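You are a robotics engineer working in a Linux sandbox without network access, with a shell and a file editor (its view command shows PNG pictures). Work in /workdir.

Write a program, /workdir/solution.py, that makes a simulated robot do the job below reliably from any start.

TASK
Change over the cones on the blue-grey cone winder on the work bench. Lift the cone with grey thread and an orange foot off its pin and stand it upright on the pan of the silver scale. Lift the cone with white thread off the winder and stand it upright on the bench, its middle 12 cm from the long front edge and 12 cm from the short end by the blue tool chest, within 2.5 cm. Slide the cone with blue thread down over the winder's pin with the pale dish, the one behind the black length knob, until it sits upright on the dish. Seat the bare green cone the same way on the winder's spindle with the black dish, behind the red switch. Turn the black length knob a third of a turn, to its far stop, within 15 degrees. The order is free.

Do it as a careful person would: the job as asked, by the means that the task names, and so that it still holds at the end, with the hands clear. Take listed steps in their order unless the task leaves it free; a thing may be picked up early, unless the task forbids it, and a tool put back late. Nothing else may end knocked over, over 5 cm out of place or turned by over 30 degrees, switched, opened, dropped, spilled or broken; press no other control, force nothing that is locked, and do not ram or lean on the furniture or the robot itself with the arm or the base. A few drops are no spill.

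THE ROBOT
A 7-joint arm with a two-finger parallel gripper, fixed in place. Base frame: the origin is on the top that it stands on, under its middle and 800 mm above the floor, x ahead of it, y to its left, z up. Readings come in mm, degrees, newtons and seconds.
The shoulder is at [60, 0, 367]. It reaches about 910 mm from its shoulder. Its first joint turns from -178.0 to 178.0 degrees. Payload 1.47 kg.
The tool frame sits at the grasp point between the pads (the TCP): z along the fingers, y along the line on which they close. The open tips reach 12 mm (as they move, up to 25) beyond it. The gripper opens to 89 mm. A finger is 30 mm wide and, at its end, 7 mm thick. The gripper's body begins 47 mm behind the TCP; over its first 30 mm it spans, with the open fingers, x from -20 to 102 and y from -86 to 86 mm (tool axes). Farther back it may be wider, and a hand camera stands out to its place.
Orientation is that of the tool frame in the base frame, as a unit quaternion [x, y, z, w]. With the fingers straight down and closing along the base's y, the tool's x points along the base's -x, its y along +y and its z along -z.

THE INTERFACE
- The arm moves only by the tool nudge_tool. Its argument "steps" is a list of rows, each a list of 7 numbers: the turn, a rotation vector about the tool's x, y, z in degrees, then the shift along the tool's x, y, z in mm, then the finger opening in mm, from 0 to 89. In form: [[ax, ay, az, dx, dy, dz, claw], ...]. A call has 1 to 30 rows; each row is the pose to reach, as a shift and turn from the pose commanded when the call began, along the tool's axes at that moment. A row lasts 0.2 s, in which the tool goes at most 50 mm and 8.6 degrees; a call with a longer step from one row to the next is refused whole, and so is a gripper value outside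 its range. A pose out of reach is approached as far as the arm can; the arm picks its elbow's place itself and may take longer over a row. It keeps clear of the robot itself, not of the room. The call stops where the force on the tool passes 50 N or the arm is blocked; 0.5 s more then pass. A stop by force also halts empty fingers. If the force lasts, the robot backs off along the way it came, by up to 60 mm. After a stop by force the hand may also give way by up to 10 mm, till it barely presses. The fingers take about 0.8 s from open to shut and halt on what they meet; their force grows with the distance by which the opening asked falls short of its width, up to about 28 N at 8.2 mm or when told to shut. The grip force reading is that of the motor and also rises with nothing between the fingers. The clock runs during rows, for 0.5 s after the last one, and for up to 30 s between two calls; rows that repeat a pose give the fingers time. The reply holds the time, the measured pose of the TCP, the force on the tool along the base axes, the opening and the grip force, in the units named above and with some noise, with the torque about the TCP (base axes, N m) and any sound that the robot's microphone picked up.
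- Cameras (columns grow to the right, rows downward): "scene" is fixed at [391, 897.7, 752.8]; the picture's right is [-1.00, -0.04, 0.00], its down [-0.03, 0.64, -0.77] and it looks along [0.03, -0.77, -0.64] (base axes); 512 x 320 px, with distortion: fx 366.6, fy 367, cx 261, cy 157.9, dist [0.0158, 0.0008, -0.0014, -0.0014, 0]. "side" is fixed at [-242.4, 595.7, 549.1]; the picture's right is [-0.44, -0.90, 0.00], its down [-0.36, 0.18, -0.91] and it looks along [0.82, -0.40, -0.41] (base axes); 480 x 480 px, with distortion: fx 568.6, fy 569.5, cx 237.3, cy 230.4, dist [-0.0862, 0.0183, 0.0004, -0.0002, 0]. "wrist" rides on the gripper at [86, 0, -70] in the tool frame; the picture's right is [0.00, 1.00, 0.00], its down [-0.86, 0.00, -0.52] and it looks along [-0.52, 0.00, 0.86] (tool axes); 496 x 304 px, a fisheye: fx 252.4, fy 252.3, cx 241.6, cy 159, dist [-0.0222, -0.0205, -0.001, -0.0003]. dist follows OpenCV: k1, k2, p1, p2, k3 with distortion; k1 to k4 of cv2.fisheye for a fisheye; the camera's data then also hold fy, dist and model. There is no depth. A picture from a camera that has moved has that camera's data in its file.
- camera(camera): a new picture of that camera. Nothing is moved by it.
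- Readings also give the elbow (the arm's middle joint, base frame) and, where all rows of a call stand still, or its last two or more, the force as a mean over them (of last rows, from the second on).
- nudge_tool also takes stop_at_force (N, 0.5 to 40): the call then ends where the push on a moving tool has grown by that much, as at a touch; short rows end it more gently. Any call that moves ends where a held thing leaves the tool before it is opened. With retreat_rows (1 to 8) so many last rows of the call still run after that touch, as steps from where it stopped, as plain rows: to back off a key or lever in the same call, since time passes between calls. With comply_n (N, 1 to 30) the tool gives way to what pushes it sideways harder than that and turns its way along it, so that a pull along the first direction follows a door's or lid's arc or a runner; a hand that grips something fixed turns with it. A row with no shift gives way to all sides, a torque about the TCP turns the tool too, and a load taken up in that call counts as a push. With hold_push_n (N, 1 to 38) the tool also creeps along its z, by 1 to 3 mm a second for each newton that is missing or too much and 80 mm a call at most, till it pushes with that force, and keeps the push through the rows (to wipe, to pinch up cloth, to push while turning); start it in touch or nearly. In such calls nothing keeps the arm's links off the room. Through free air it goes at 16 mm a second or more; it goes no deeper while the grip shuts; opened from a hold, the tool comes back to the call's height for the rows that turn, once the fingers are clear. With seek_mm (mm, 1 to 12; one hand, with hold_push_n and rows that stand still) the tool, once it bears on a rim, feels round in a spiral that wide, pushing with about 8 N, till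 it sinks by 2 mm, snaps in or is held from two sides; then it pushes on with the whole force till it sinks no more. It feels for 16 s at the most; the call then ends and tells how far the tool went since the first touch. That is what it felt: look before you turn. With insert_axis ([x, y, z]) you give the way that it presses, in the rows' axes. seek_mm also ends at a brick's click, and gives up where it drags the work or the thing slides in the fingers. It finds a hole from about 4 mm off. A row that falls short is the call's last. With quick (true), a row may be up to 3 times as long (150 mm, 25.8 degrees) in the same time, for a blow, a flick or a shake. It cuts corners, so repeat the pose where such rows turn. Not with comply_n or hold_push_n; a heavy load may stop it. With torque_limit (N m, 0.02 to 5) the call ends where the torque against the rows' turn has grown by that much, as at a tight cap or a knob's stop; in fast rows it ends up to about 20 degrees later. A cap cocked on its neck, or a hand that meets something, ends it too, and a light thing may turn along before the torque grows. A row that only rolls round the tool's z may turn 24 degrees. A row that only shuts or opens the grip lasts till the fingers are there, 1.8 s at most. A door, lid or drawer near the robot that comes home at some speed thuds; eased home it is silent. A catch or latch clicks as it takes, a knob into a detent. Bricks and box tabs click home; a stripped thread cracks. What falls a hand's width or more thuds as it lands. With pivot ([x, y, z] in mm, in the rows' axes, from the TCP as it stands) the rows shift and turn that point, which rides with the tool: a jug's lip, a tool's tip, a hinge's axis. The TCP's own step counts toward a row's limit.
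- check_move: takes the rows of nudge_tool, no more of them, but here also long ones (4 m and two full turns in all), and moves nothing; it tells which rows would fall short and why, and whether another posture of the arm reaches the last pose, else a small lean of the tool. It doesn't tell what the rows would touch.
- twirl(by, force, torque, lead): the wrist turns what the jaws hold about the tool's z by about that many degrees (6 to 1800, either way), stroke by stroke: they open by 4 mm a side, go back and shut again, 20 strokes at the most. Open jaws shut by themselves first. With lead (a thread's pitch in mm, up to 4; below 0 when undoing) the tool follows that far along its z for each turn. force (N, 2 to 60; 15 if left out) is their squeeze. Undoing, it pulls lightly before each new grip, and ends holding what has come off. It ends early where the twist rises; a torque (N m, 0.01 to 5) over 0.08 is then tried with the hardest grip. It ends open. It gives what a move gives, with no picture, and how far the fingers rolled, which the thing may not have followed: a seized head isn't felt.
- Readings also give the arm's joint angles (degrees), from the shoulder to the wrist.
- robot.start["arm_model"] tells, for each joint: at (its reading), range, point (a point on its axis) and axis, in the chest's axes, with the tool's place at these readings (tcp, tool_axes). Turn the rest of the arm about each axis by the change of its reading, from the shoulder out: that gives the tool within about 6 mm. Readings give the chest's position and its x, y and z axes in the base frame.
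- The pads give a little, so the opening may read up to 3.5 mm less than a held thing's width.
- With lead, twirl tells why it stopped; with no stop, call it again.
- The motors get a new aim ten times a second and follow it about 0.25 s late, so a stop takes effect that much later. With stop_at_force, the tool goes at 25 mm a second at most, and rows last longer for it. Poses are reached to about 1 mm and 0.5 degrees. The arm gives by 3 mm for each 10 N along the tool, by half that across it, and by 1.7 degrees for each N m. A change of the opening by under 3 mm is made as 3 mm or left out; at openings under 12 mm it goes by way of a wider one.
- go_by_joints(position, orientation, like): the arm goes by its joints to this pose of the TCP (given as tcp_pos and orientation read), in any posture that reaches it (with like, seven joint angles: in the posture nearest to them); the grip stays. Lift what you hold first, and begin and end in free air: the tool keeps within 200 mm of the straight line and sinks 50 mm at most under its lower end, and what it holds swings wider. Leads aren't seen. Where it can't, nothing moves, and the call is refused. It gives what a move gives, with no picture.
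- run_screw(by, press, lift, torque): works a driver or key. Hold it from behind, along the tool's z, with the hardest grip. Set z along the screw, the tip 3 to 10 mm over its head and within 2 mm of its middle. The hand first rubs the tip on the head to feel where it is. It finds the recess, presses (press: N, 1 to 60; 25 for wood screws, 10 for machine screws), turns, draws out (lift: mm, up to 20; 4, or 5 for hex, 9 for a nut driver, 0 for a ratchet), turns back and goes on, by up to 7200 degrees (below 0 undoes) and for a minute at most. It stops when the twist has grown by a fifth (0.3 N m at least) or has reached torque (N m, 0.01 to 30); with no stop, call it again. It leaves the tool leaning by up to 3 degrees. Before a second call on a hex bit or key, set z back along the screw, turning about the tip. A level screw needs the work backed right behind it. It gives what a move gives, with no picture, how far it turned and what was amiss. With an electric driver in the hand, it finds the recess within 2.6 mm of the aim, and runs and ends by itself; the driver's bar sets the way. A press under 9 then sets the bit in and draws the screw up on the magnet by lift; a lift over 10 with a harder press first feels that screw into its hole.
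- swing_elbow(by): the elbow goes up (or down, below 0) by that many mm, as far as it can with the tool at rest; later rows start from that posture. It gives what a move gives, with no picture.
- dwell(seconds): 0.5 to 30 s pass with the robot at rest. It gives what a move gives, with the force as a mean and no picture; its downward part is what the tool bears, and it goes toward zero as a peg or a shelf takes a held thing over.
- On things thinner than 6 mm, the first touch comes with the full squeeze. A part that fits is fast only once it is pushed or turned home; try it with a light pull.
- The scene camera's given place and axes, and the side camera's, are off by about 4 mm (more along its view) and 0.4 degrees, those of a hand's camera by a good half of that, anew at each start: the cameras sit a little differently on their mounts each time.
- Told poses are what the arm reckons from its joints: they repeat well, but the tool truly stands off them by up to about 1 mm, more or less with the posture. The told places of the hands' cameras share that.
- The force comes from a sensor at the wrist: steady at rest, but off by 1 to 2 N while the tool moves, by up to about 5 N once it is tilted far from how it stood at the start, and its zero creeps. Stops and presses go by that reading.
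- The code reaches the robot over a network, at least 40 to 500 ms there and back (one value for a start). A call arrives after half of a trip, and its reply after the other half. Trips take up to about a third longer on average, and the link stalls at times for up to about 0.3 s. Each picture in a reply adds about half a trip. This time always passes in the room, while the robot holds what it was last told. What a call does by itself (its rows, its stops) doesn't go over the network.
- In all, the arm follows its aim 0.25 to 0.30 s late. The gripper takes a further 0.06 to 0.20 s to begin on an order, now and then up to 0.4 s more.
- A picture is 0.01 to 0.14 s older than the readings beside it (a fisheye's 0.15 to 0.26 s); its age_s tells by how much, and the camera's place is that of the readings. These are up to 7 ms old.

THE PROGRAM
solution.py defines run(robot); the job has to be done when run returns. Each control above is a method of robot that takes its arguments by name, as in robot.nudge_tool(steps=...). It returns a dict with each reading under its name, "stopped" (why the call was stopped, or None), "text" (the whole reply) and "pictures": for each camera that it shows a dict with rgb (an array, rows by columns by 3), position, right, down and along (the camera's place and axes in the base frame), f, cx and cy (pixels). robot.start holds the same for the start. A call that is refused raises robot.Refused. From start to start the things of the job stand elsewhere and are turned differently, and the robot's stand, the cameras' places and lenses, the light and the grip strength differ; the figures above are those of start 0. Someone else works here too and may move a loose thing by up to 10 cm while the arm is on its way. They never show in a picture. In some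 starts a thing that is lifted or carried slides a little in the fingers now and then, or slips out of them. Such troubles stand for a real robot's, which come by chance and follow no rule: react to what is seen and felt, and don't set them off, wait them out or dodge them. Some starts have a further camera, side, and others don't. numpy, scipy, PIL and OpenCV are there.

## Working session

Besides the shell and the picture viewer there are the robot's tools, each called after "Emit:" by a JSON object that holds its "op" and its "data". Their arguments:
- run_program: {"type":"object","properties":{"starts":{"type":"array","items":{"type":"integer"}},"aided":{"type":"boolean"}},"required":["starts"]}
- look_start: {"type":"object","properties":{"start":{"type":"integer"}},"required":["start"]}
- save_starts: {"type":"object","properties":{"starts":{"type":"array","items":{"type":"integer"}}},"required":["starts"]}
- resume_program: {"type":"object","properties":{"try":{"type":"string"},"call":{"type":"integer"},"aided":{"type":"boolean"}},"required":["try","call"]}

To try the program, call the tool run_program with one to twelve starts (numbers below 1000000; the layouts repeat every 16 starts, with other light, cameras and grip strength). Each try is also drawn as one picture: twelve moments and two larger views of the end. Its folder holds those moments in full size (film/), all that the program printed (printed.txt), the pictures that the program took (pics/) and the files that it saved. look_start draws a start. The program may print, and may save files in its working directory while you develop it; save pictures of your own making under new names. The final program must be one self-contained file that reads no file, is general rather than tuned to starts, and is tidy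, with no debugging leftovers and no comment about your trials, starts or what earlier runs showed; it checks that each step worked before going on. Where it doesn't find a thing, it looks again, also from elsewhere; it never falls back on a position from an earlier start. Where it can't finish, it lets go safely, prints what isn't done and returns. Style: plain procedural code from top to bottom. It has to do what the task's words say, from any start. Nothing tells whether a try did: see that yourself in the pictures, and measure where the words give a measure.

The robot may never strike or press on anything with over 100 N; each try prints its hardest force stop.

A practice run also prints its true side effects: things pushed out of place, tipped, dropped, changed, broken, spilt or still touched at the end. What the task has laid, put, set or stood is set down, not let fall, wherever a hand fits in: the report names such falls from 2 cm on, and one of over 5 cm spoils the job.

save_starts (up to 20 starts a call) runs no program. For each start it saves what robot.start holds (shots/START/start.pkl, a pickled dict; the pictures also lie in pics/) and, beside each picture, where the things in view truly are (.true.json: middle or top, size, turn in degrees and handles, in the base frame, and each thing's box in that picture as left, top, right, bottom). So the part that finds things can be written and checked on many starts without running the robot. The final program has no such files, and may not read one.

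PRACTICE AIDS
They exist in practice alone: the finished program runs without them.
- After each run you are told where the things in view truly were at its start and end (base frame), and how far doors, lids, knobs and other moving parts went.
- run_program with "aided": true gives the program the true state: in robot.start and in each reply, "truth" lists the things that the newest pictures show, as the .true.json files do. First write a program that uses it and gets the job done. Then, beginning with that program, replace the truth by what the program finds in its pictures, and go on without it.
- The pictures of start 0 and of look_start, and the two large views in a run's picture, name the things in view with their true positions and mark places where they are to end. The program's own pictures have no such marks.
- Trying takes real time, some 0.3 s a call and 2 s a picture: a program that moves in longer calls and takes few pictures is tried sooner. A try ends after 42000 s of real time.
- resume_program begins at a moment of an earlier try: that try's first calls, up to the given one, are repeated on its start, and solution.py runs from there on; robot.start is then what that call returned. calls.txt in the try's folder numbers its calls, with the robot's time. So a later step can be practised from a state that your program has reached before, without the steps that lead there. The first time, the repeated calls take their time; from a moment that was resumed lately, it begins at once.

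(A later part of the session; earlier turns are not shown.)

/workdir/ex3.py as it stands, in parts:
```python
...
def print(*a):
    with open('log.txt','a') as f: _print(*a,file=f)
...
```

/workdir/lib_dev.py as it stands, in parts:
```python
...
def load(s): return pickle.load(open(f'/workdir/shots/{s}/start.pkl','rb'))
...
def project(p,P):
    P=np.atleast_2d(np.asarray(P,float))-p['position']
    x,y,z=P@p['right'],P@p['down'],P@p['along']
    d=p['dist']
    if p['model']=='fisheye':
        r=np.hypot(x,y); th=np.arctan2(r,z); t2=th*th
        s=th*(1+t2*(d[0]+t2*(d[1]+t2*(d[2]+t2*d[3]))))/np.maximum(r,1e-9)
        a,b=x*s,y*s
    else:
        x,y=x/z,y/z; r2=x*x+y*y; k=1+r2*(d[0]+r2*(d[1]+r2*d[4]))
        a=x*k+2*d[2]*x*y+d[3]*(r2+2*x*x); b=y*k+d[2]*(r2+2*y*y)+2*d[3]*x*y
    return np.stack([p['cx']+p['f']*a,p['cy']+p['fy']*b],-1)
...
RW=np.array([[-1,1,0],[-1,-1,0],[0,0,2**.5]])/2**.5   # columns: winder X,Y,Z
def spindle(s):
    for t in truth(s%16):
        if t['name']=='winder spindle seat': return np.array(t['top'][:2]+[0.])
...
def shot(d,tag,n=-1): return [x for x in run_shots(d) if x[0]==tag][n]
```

View /tmp/a.png

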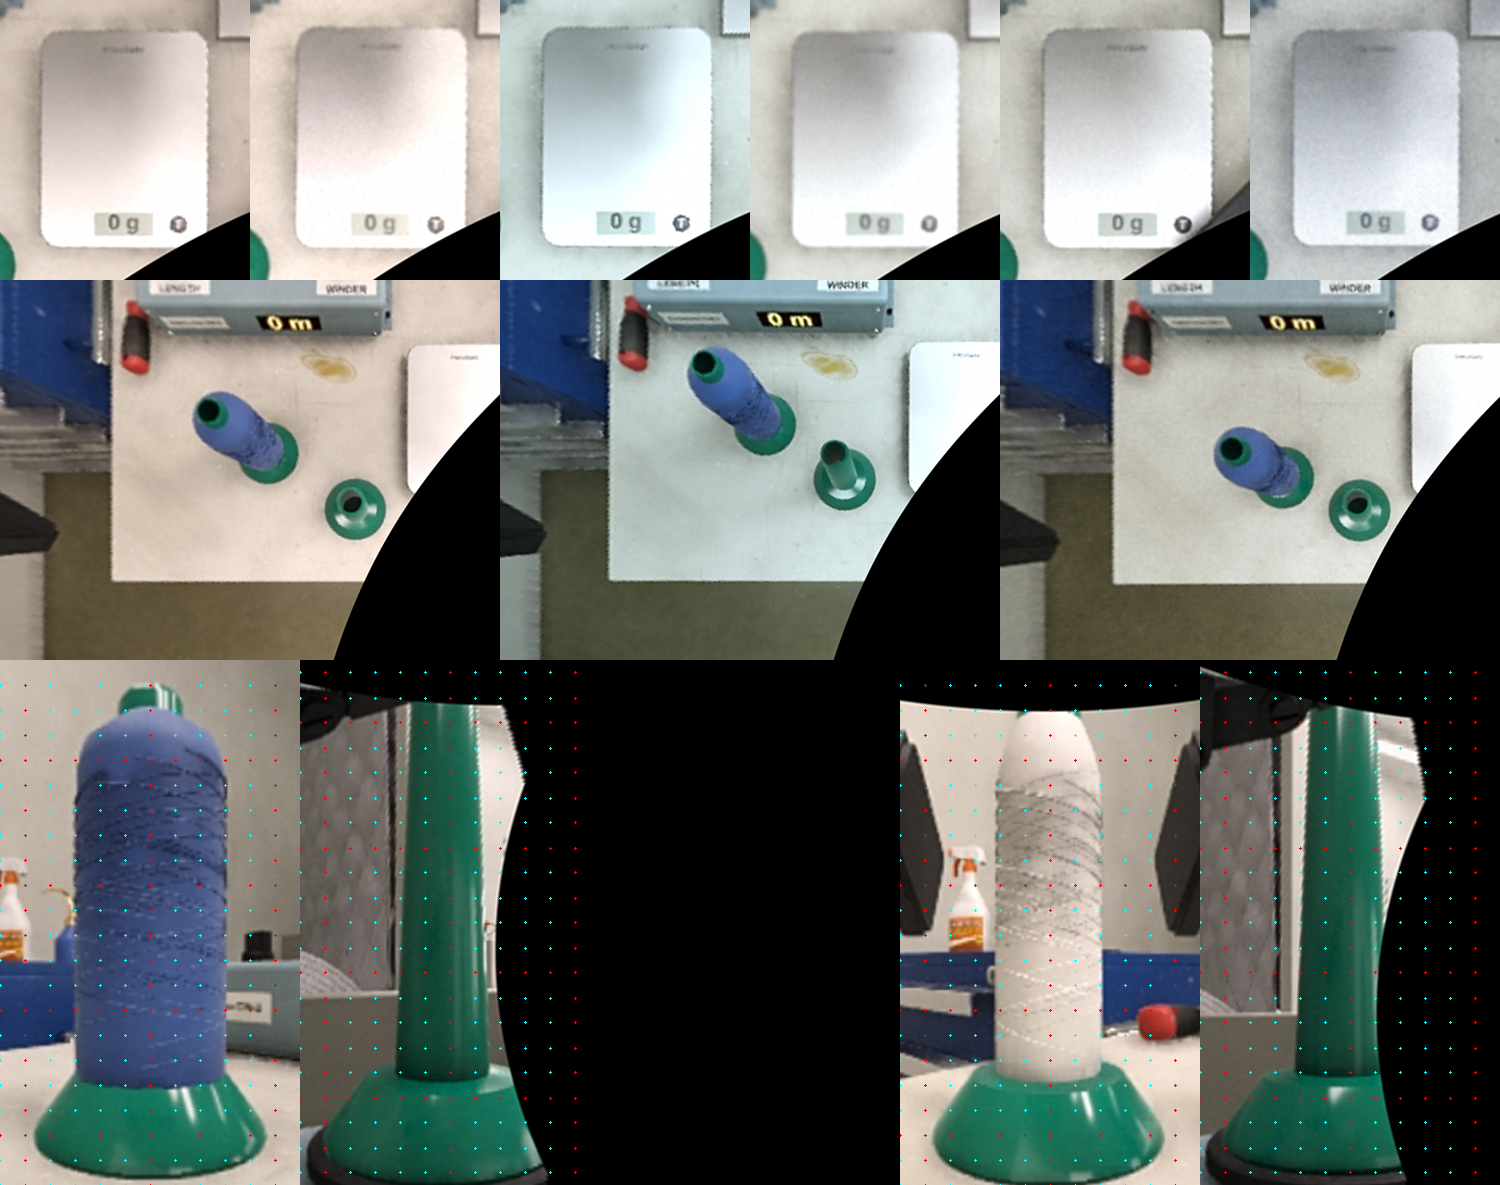

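```bash
mkdir -p /workdir/src; cd /workdir; cat > src/a_head.py <<'E'
"""Change over the cones on the cone winder and set its length knob.

Units are mm and degrees, in the robot's base frame. The winder's frame has its
origin on the bench under the spindle, x to the right as seen from the winder's
front, y to its back and z up. A cone's pose is the middle of the underside of
its foot and the unit vector from there to its top.
"""
import cv2
import numpy as np
from scipy.ndimage import gaussian_filter1d, map_coordinates
from scipy.optimize import least_squares, minimize
from scipy.spatial.transform import Rotation

UP = np.array([0.0, 0.0, 1.0])

# The winder, in its own frame.
DECK_Z = 75.0
DECK_X, DECK_Y = (-240.0, 70.0), (-180.0, 62.0)
SPINDLE = (0.0, 0.0, 85.0)
PIN = (-170.0, 0.0, 79.0)
PIN_TOP, SPINDLE_TOP = 186.0, 191.0
GUIDE_POST, GUIDE_Z = (-85.0, 51.0), 360.0
KNOB, SWITCH = (-185.0, -120.0), (25.0, -120.0)
LABEL_HALF = 37.5
KNOB_TRAVEL = 120.0

# The scale, about its middle.
SCALE_HALF = (83.5, 108.5)
PAN = (0.0, 18.0, 18.0)
TARE_BUTTON = (54.0, -86.0)

# The cones: thread radius and the colours of foot and body.
CONE_HEIGHT, FOOT_RADIUS = 168.0, 47.0
RADIUS = {"grey": 26.0, "white": 21.0, "blue": 30.0, "green": 16.0}
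COLOURS = {"grey": ("orange", "plain"), "white": ("green", "plain"),
           "blue": ("green", "blue"), "green": ("green", "green")}

EDGE_DISTANCE, EDGE_TOLERANCE = 120.0, 25.0

state = {}


class Trouble(Exception):
    """A step did not work out."""


# ---------------------------------------------------------------- geometry

def unit(v):
    return np.asarray(v, float) / np.linalg.norm(v)


def rotation(vector):
    return cv2.Rodrigues(np.asarray(vector, float))[0]


def rotation_vector(matrix):
    return Rotation.from_matrix(matrix).as_rotvec()


def spin(degrees):
    return rotation(np.radians(degrees) * UP)


def heading(vector):
    return np.degrees(np.arctan2(vector[1], vector[0]))


def angle_between(a, b):
    return np.degrees(np.arccos(np.clip(unit(a) @ unit(b), -1, 1)))


def turn_onto(a, b):
    """The smallest rotation that takes the unit vector a to b."""
    normal = np.cross(a, b)
    return rotation(normal / (np.linalg.norm(normal) + 1e-12) * np.radians(angle_between(a, b)))


def across(axis):
    """Two unit vectors square to the axis and to each other."""
    first = unit(np.cross(axis, [0.6, 0.5, 0.62]))
    return first, np.cross(axis, first)


def flat_distance(a, b):
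    return float(np.hypot(a[0] - b[0], a[1] - b[1]))


def placed(pose, points):
    """Points of a thing that stands on the bench at pose (x, y, yaw), in the base frame."""
    return np.asarray(points, float) @ spin(pose[2]).T + [pose[0], pose[1], 0.0]


def local(pose, points):
    return (np.asarray(points, float) - [pose[0], pose[1], 0.0]) @ spin(pose[2])


def on_winder(*point):
    return placed(state["winder"], point)

E
cat > src/b_vision.py <<'E'

# ---------------------------------------------------------------- pictures

def camera_pose(pic, mount=None):
    """Place and axes of the camera; the hand's camera is corrected for how it sits on its mount."""
    axes = np.array([pic["right"], pic["down"], pic["along"]], float)
    eye = np.array(pic["position"], float)
    if not pic["on_hand"]:
        return eye, axes
    mount = state["mount"] if mount is None else mount
    return eye + mount[:3] @ axes, rotation(np.radians(mount[3:])) @ axes


def project(pic, points, mount=None):
    eye, axes = camera_pose(pic, mount)
    x, y, z = np.moveaxis((points - eye) @ axes.T, -1, 0)
    k = pic.get("dist", np.zeros(5))
    if pic.get("model") == "fisheye":
        r = np.hypot(x, y) + 1e-9
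        t = np.minimum(np.arctan2(r, z), 1.4)
        s = t * (1 + t**2 * (k[0] + t**2 * (k[1] + t**2 * (k[2] + t**2 * k[3])))) / r
        u, v = x * s, y * s
    else:
        depth = np.maximum(z, 0.7 * np.hypot(x, y) + 1e-9)
        x, y = x / depth, y / depth
        r2 = x * x + y * y
        s = 1 + r2 * (k[0] + r2 * (k[1] + r2 * k[4]))
        u = x * s + 2 * k[2] * x * y + k[3] * (r2 + 2 * x * x)
        v = y * s + 2 * k[3] * x * y + k[2] * (r2 + 2 * y * y)
    return np.stack([pic["cx"] + pic["f"] * u, pic["cy"] + pic.get("fy", pic["f"]) * v], -1)


def sample(image, uv, outside=0.0):
    return map_coordinates(image, [uv[..., 1], uv[..., 0]], order=1, cval=outside)


def in_view(pic, uv):
    return sample(pic["open"], uv) > 0.9


def colour_evidence(core, strength):
    """+1 inside a coloured patch, -1 outside, passing through 0 on its very edge."""
    core = cv2.morphologyEx(core.astype(np.float32), cv2.MORPH_OPEN, np.ones((2, 2)), anchor=(0, 0))
    weight = cv2.blur(core, (5, 5))
    level = cv2.blur(core * strength, (5, 5)) / np.maximum(weight, 1e-3)
    share = np.where(weight > 0.02, strength / np.maximum(level, 5), 0)
    return np.clip(3 * share - 1.5, -1, 1).astype(np.float32)


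def prepare(raw, camera):
    """Add to a picture its white-balanced channels and the evidence for each colour."""
    pic = dict(raw, on_hand=camera == "wrist")
    rgb = np.asarray(raw["rgb"], np.float32)
    low, high = rgb.min(2), rgb.max(2)
    pale = (high - low < 0.2 * high) & (low > 70) & (high < 250)
    if pale.sum() > 500:
        cast = np.median(rgb[pale] / rgb[pale].mean(1, keepdims=True), 0)
        rgb = rgb / (cast / np.array([1.03, 1.0, 0.97])).astype(np.float32)
    r, g, b = cv2.split(rgb)
    pic["channels"] = (r, g, b)
    pic["grey"] = (r + g + b) / 3
    pic["green"] = colour_evidence((g > 1.45 * r + 6) & (g > 1.05 * b), np.minimum(g - r, 4 * (g - 0.9 * b)))
    pic["orange"] = colour_evidence((g > 1.6 * b + 10) & (r > 1.28 * g) & (r < 2.6 * g), r - b)
    pic["blue"] = colour_evidence((b > 1.3 * g + 4) & (b > 1.35 * r) & (r > 0.6 * g), b - g)
    pic["red"] = colour_evidence((r > 1.9 * g + 15) & (g < 1.5 * b + 12), r - g)
    coloured = np.maximum.reduce([pic["green"], pic["orange"], pic["blue"]])
    pic["plain"] = -np.maximum(coloured, 0)
    hidden = np.zeros(r.shape, np.uint8)
    if pic["on_hand"]:
        v, u = np.indices(r.shape)
        fingers = (v > pic["cy"] + 0.08 * pic["f"]) & (high < 60) & (high - low < 14) & (coloured < 0)
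        hidden = cv2.morphologyEx(fingers.astype(np.uint8), cv2.MORPH_OPEN, np.ones((7, 7)))
        hidden = cv2.dilate(hidden, np.ones((3, 3)))
        hidden[np.hypot(u - pic["cx"], v - pic["cy"]) > pic["f"]] = 1
    pic["open"] = 1 - hidden.astype(np.float32)
    for name in ("green", "orange", "blue", "plain"):
        pic[name] = pic[name] * pic["open"]
    return pic


def plane_grid(centre, half, step, z):
    x, y = np.meshgrid(*[np.arange(c - half, c + half, step) for c in centre[:2]])
    return np.stack([x, y, np.full(x.shape, float(z))], -1)


def blob_places(pic, image, grid, least, count):
    """The places on a level grid where a picture-sized score peaks."""
    seen = cv2.GaussianBlur(sample(image, project(pic, grid)).astype(np.float32), (0, 0), 1.5)
    peaks = (seen >= cv2.dilate(seen, np.ones((9, 9)))) & (seen > least)
    return grid[peaks][np.argsort(-seen[peaks])[:count]]


def square_outline(centre, half, inset, z, step):
    """Points along the four sides of a rectangle, with their outward normals."""
    points, normals = [], []
    for i in (0, 1):
        for sign in (-1, 1):
            for t in np.arange(inset - half[1 - i], half[1 - i] - inset + 0.1, step):
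                offset = np.zeros(3)
                offset[i], offset[1 - i] = sign * half[i], t
                points.append(offset + [centre[0], centre[1], z])
                normals.append(sign * np.eye(3)[i])
    return np.array(points), np.array(normals)


def edge_offsets(pic, image, points, normals, reach, least):
    """How far along each normal the picture steps from light to dark; nan where it does not."""
    steps = np.linspace(-reach, reach, 41)
    uv = project(pic, points[:, None] + steps[:, None] * normals[:, None])
    drop = -gaussian_filter1d(sample(image, uv), 1.5, axis=1, order=1, mode="nearest")
    weight = np.maximum(drop - 0.6 * drop.max(1, keepdims=True), 0)
    weight *= np.abs(np.arange(41) - drop.argmax(1)[:, None]) < 8
    offsets = weight @ steps / (weight.sum(1) + 1e-9)
    good = in_view(pic, uv).all(1) & (np.maximum(drop, 0).sum(1) > least) & (np.abs(offsets) < 0.8 * reach)
    return np.where(good, offsets, np.nan)


# ---------------------------------------------------------------- winder, scale and bench

def winder_pattern():
    """Sample points on the front of the winder's deck and the colours that they have."""
    x, y = [a.ravel() for a in np.meshgrid(np.arange(-232.0, 66, 6), np.arange(-172.0, -66, 6))]
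    points = np.stack([x, y, np.full(x.shape, DECK_Z)], -1)
    colours = np.tile([125.0, 150.0, 160.0], (len(x), 1))
    for (cx, cy), colour in ((KNOB, (20, 20, 20)), (SWITCH, (200, 30, 35))):
        colours[np.maximum(np.abs(x - cx), np.abs(y - cy)) < LABEL_HALF] = 220
        knob = np.hypot(x - cx, y - cy) < 14
        colours[knob] = colour
        points[knob, 2] = 87
    return points, colours


def winder_match(pic, poses):
    points, colours = winder_pattern()
    uv = project(pic, np.array([placed(pose, points) for pose in poses]))
    seen = np.stack([sample(channel, uv) for channel in pic["channels"]], -1)
    mix = np.array([[0.33, 0.33, 0.33], [1.5, -0.75, -0.75]]).T
    seen, colours = seen @ mix, colours @ mix
    shown = in_view(pic, uv)[..., None]
    count = shown.sum(1, keepdims=True) + 1e-6
    seen = (seen - (seen * shown).sum(1, keepdims=True) / count) * shown
    colours = colours - colours.mean(0)
    return (seen * colours).sum((1, 2)) / np.sqrt((seen**2).sum((1, 2)) * (colours**2).sum() + 1e-6)


def spot_winder(pics):
    """The winder's pose from its red switch and the two labels, or None."""
    best, best_pose = 0.55, None
    for pic in pics:
        for red in blob_places(pic, np.maximum(pic["red"], 0), plane_grid((0, 0), 1100, 5, 88), 0.25, 6):
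            poses = [(*(red - spin(yaw) @ [*SWITCH, 0])[:2], yaw) for yaw in range(-180, 180, 3)]
            start = np.array(poses[np.argmax(winder_match(pic, poses))])
            fit = minimize(lambda pose: -winder_match(pic, [pose])[0], start, method="Nelder-Mead",
                           options={"initial_simplex": start + np.vstack([np.zeros(3), np.diag([5, 5, 2])]),
                                    "maxfev": 60})
            if -fit.fun > best:
                best, best_pose = -fit.fun, fit.x
    return best_pose


def measure_winder(pics):
    """Fit the winder's pose and the hand camera's seat on its mount to the edges of the labels."""
    outlines = [square_outline(centre, (LABEL_HALF, LABEL_HALF), 5, DECK_Z, 3) for centre in (KNOB, SWITCH)]
    points, normals = [np.vstack(part) for part in zip(*outlines)]
    spread = np.array([2.5, 2.5, 2.5, 0.25, 0.25, 0.25])
    for reach in (9.0, 5.0, 4.0):
        pose, found = state["winder"], []
        for pic in pics:
            p, n = placed(pose, points), normals @ spin(pose[2]).T
            offsets = edge_offsets(pic, pic["channels"][0], p, n, reach, 35)
            good = np.isfinite(offsets)
            if good.sum() > 40:
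                uv = project(pic, p + np.nan_to_num(offsets)[:, None] * n)
                along = project(pic, p + np.cross(UP, n)) - project(pic, p)
                square = along[:, ::-1] * [1, -1] / np.linalg.norm(along, axis=1, keepdims=True)
                found.append((pic, points[good], normals[good], uv[good], square[good]))
        if not found:
            return False

        def misses(x):
            shifts = x[10:].reshape(-1, 3)
            pixels = [((project(pic, placed(x[:3], p + x[9] * n) + shift, x[3:9]) - uv) * square).sum(1)
                      for (pic, p, n, uv, square), shift in zip(found, shifts)]
            pixels = np.concatenate(pixels)
            return np.r_[pixels / (1 + (pixels / 0.7)**2)**0.45, x[3:9] / spread, x[9:] / 0.6]

        fit = least_squares(misses, np.r_[pose, state["mount"], np.zeros(1 + 3 * len(found))], max_nfev=15)
        state["winder"], state["mount"] = fit.x[:3], fit.x[3:9]
    return np.mean(np.abs(fit.fun) < 0.4) > 0.6


def scale_match(pic, poses):
    """How much of the scale's outline shows as an edge at each pose."""
    points, normals = square_outline((0, 0), SCALE_HALF, 18, PAN[2], 9)
    offsets = np.array([-3.0, 0.0, 3.0])[:, None, None] * normals + points
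    uv = project(pic, np.array([placed(pose, offsets) for pose in poses]))
    inner, middle, outer = np.moveaxis(sample(pic["grey"], uv), 1, 0)
    contrast = np.maximum(np.abs(inner - outer), np.maximum(inner, outer) - middle)
    return (np.tanh(contrast / 25) * in_view(pic, uv).all(1)).mean(1)


def find_scale(pic):
    """The scale's pose from its dark tare button, its outline and its display, or None."""
    spots = cv2.morphologyEx(pic["grey"], cv2.MORPH_BLACKHAT, np.ones((17, 17))) * pic["open"]
    grid = plane_grid(pic["position"], 600, 3, PAN[2])
    display = np.array([(x, y, PAN[2]) for x in range(-24, 25, 4) for y in range(-92, -75, 4)], float)
    pan = np.array([(x, y, PAN[2]) for x in range(-70, 71, 14) for y in (-65, -55, -45, 60, 70, 80)], float)
    best, best_pose = 0.6, None
    for spot in blob_places(pic, spots, grid, 35, 60):
        poses = [(*(spot - spin(yaw) @ [*TARE_BUTTON, 0])[:2], yaw) for yaw in range(-180, 180, 2)]
        scores = scale_match(pic, poses)
        if scores.max() < 0.5:
            continue
        start = np.array(poses[np.argmax(scores)])
        fit = minimize(lambda pose: -scale_match(pic, [pose])[0], start, method="Nelder-Mead",
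                       options={"initial_simplex": start + np.vstack([np.zeros(3), np.diag([2, 2, 1])]),
                                "maxfev": 60})
        digits, metal = [sample(spots, project(pic, placed(fit.x, part))) for part in (display, pan)]
        if -fit.fun > best and np.percentile(digits, 90) > 25 and np.median(metal) < 12:
            best, best_pose = -fit.fun, fit.x
    return best_pose


def find_bench_edge(pic, outward, span):
    """The bench's edge that faces the given way from the winder, as (normal, distance), or None."""
    distances = np.arange(200.0, 900.0, 2.0)
    best = (0.0, None, None)
    for yaw in np.arange(-12, 12.1, 1.0):
        normal = spin(state["winder"][2] + yaw) @ outward
        line = on_winder(0, 0, 0) + np.linspace(*span, 40)[:, None] * np.cross(UP, normal)
        uv = project(pic, line + distances[:, None, None] * normal)
        grey = np.where(in_view(pic, uv), sample(pic["grey"], uv), np.nan)
        step = np.nan_to_num((grey[:-4] - grey[4:]) / (grey[:-4] + 1))
        bench = np.nan_to_num(grey[:-4]) > 0.55 * np.percentile(pic["grey"], 90)
        support = (np.clip(step, 0, 0.5) * bench).mean(1)
        strong = np.flatnonzero(support > 0.25)
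        if len(strong):
            i = strong[0] + np.argmax(support[strong[0]:strong[0] + 6])
            if support[i] > best[0]:
                best = (support[i], line + distances[i + 2] * normal, normal)
    _, points, normal = best
    if points is None:
        return None
    offsets = edge_offsets(pic, pic["grey"], points, np.tile(normal, (len(points), 1)), 10.0, 40)
    good = np.isfinite(offsets)
    if good.sum() < 15:
        return None
    edge = (points + offsets[:, None] * normal)[good, :2].astype(np.float32)
    dx, dy, x, y = cv2.fitLine(edge, cv2.DIST_L1, 0, 0.01, 0.01).ravel()
    fitted = np.array([-dy, dx, 0.0]) * np.sign(np.array([-dy, dx, 0.0]) @ normal)
    return fitted, fitted @ [x, y, 0.0]


# ---------------------------------------------------------------- cones

FOOT_RINGS = [(0, 46.5), (3, 46.5), (27, 31), (30, 19)]


def cone_sections(kind):
    """The cone as convex pieces: rings (height, radius) and the colour of each piece."""
    foot, body = COLOURS[kind]
    r = RADIUS[kind]
    heights = (28, 55, 82, 109, 136)
    if kind == "green":
        rings = [(h, 19.8 - 0.042 * h) for h in heights] + [(148, 13.6), (158, 13.2)]
    else:
        rings = [(h, r) for h in heights] + [(149, 0.86 * r), (158, 14.5)]
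    pieces = [(FOOT_RINGS, foot)] + [(rings[i:i + 2], body) for i in range(4)]
    return pieces + [(rings[4:], body), ([(158, 13.2), (CONE_HEIGHT, 12.8)], foot)]


def cone_outlines(pic, kind, foot, axis):
    """The pieces' points in the picture with their colours, the farthest piece first."""
    angles = np.arange(28)[:, None] * np.pi / 14
    first, second = across(axis)
    circle = np.cos(angles) * first + np.sin(angles) * second
    eye_height = (camera_pose(pic)[0] - foot) @ axis
    pieces = sorted(cone_sections(kind), key=lambda piece: min(eye_height - piece[0][0][0],
                                                               piece[0][-1][0] - eye_height))
    if eye_height > CONE_HEIGHT:
        pieces.append(([(CONE_HEIGHT, 11.5)], None))
    rings = np.array([ring for piece, _ in pieces for ring in piece])
    uv = project(pic, foot + rings[:, :1, None] * axis + rings[:, 1:, None] * circle)
    parts = np.split(uv, np.cumsum([len(piece) for piece, _ in pieces])[:-1])
    return [(part.reshape(-1, 2), colour) for part, (_, colour) in zip(parts, pieces)]


def cone_window(pic, kind, foot, axis):
    """The part of the picture round a cone, resampled to a handy size."""
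    uv = np.vstack([part for part, _ in cone_outlines(pic, kind, foot, axis)])
    margin = 8 + 0.15 * np.ptp(uv, axis=0).max()
    low = np.maximum(uv.min(0) - margin, -30)
    high = np.minimum(uv.max(0) + margin, np.array(pic["grey"].shape[::-1]) + 30)
    if (high - low).min() < 10:
        return None
    zoom = min(3.0, 330 / np.sqrt(np.prod(high - low)))
    warp = np.c_[zoom * np.eye(2), -zoom * low]
    size = tuple(int(n) for n in (high - low) * zoom)
    maps = {name: cv2.warpAffine(pic[name], warp, size) for name in {*COLOURS[kind], "open"}}
    return pic, low, zoom, maps


def cone_score(window, kind, foot, axis, count=False):
    """The colour evidence under a drawn cone, in pixels; or how many coloured pixels of it are in view."""
    pic, low, zoom, maps = window
    names = [None, *dict.fromkeys(COLOURS[kind])]
    drawn = np.zeros(maps["open"].shape, np.uint8)
    for uv, colour in cone_outlines(pic, kind, foot, axis):
        hull = cv2.convexHull(np.round((uv - low) * zoom * 16).astype(np.int32))
        cv2.fillConvexPoly(drawn, hull, names.index(colour), shift=4)
    if count:
        return sum(maps["open"][drawn == i].sum() for i, name in enumerate(names) if i and name != "plain") / zoom**2
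    return sum(maps[name][drawn == i].sum() for i, name in enumerate(names) if i) / zoom**2


def fit_cone(pics, kind, foot, axis, shifts, turns=()):
    """Shift and turn a cone, along and about the given directions, till it covers its colours.

    Returns its foot, its axis and how well it matches, from -1 to 1.
    """
    moves = np.array([[*(3 * np.array(s)), 0, 0, 0] for s in shifts] + [[0, 0, 0, *(0.03 * np.array(t))] for t in turns])
    windows = []
    for size in (2.0, 0.6):
        windows = [w for w in (cone_window(pic, kind, foot, axis) for pic in pics) if w]

        def moved(x):
            step = x @ moves
            return foot + step[:3], rotation(step[3:]) @ axis

        fit = minimize(lambda x: -sum(cone_score(w, kind, *moved(x)) for w in windows), np.zeros(len(moves)),
                       method="Nelder-Mead",
                       options={"initial_simplex": np.vstack([np.zeros(len(moves)), size * np.eye(len(moves))]),
                                "xatol": 0.06 * size, "fatol": 1e9, "maxfev": 50 * len(moves)})
        foot, axis = moved(fit.x)
    area = sum(cone_score(w, kind, foot, axis, count=True) for w in windows)
    return foot, axis, -fit.fun / (area + 40)
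E
cat > dev.py <<'E'
import glob,time,sys,lib_dev as L
from lib_dev import np,cv2,RW,spindle,shot,run_shots,load,montage
for f in sorted(glob.glob('/workdir/src/[a-e]_*.py')): exec(compile(open(f).read(),f,'exec'))
np.set_printoptions(precision=1,suppress=True,linewidth=200)
RUNS=[f'005_start{s}' for s in (1,2,3,6,7,9,14,15)]
def stn(d): return int(d.split('start')[1])
def wp(d,tag,n=-1): return prepare(shot(d,tag,n)[2],'wrist')
state['mount']=np.zeros(6)
TRUE={s:np.array([*(np.array([665.0,63.6])+o),-135]) for s,o in {0:(0,0),1:(-35.4,35.4),4:(0,70.7),9:(-70.7,0)}.items()}
def truew(s):
    sp=spindle(s); return min(TRUE.values(),key=lambda t:np.linalg.norm(t[:2]-sp[:2]))
E
cat > t1.py <<'E'
exec(open('dev.py').read())
for d in RUNS:
    s=stn(d); state['mount']=np.zeros(6); t=time.time()
    st=[prepare(p,c) for c,p in load(s)['pictures'].items()]
    w0=[spot_winder([p]) for p in st]
    pics=[wp(d,k) for k in ('over1','over2','over3')]
    state['winder']=spot_winder(pics[2:]); c=state['winder']-truew(s)
    ok=measure_winder(pics); a=state['winder']-truew(s); m1=state['mount']
    ok2=measure_winder(pics+[wp(d,'knob'),wp(d,'knob done')])
    print(s,[None if w is None else w-truew(s) for w in w0],c,'|',ok,a,m1*[1,1,1,10,10,10],'|',ok2,state['winder']-truew(s),state['mount']*[1,1,1,10,10,10],'%.1f'%(time.time()-t))
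    t=time.time(); sc=find_scale(pics[1]); t1=time.time()
    e1=find_bench_edge(pics[0],np.array([0,-1.,0]),(-320,50)); e2=find_bench_edge(pics[0],np.array([-1.,0,0]),(200,520))
    o=np.r_[truew(s)[:2],0]
    print('    scale',None if sc is None else (local(truew(s),[*sc[:2],0]),round(sc[2],1)),[e and (round(heading(e[0]),1),round(e[1]-e[0]@o,1)) for e in(e1,e2)],'%.1f %.1f'%(t1-t,time.time()-t1))
E
python3 t1.py 2>&1 | sed 's/array//g; s/np.float64//g'
```

```text
1 [([-11.4,   5.6,  -0. ]), ([ 2.3, -2.6, -0.9]), ([ 1.4, -4.1, -1.2])] [ 1.9 -0.1 -0.3] | True [ 0.9  0.6 -0. ] [ 0.3  1.  -2.3 -0.8 -0.2  0.7] | True [0.5 0.9 0. ] [ 0.3  0.4 -3.2 -0.7 -0.3  1.4] 1.4
    scale (([ 193.4, -294.4,    0. ]), (-135.6)) [((135.1), (533.8)), ((45.2), (334.3))] 0.6 0.1
2 [([  5.1, -10.3,   0.1]), ([  3.7, -11.9,  -1. ]), None] [-3.5 -5.4 -0.6] | True [-0.7 -1.4 -0.1] [ 2.8  0.9  5.2 -2.6 -3.4  1.9] | True [-0.7 -1.1 -0.1] [ 2.8  0.3  4.9 -2.  -3.6  2. ] 1.4
    scale (([ 196.1, -294.3,    0. ]), (-136.0)) [((135.0), (533.6)), ((44.9), (332.1))] 0.6 0.1
3 [([-2.3, 11.9, -0.2]), None, None] [ 3.2 -4.6 -0.7] | True [ 0.7 -2.1 -0.3] [-0.1 -0.8  1.3 -2.  -0.8  0.6] | True [ 1.3 -0.6 -0. ] [ 1.6 -1.2  1.9 -1.9 -0.1  2.1] 1.5
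    scale (([ 194.7, -293.4,    0. ]), (-135.6)) [((135.0), (532.6)), ((45.0), (333.7))] 0.6 0.1
6 [([ 4.1,  1.4, -0.1]), ([-3.3, -4.6, -2.5]), None] [ 2.3 -0.2 -0.4] | True [ 0.2 -0.5 -0. ] [ 0.   0.5 -5.3  0.9  0.7  0.3] | True [0.6 0.1 0.1] [-0.4 -1.1 -5.3  2.5 -0.2  1.2] 1.5
    scale (([ 195.8, -293.5,    0. ]), (-135.0)) [((135.2), (533.4)), ((45.1), (333.8))] 0.6 0.1
7 [([10. ,  0.4, -0.2]), ([ 2.3, -3.8, -0.2]), None] [ 2.1 -3.7 -0.1] | True [ 0.5 -1.4  0. ] [ 0.5 -0.4 -4.3 -0.  -1.2 -1.4] | True [ 0.9 -1.2  0.1] [ 0.6 -1.3 -4.   1.1 -1.3 -1.3] 1.4
    scale (([ 196.5, -291.7,    0. ]), (-135.1)) [((135.1), (532.8)), ((45.1), (333.4))] 0.6 0.1
9 [([ -9.8, -11.3,  -0. ]), ([-0.5, -0.6, -0.5]), None] [ 0.9 -0.3 -0.3] | True [ 1.1 -0.5  0.4] [ 0.3  1.   2.9 -1.4  0.4  4.7] | True [ 0.9 -0.7  0.4] [ 0.5  1.4  2.4 -1.6  0.5  3.7] 1.5
    scale (([ 197.2, -291.1,    0. ]), (-135.6)) [((135.4), (533.2)), ((45.4), (332.3))] 0.6 0.1
14 [([-2.8, -5.3,  0.8]), ([-1.1, -6.5, -3.1]), None] [ 3.4 -1.6  0. ] | True [0.9 0.  0. ] [-0.1 -0.7  0.1 -0.1 -0.4 -1.3] | True [ 0.7  0.4 -0. ] [-0.2 -2.   0.2  1.1 -0.8 -0.9] 1.2
    scale (([ 194.9, -294. ,    0. ]), (-134.8)) [((135.0), (533.3)), ((45.1), (333.7))] 0.6 0.1
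15 [([-8.2,  0.3,  0.1]), ([ 1.8, -3.3, -0.1]), None] [ 0.6 -2.6 -0.2] | True [ 1.   0.3 -0. ] [ 1.3  0.7 -4.8 -0.2 -1.3 -1.8] | True [0.7 0.8 0. ] [ 2.7  0.4 -5.  -0.3 -0.3 -1.6] 1.4
    scale (([ 194. , -295.2,    0. ]), (-134.8)) [((134.9), (533.8)), ((45.0), (334.0))] 0.5 0.1
```

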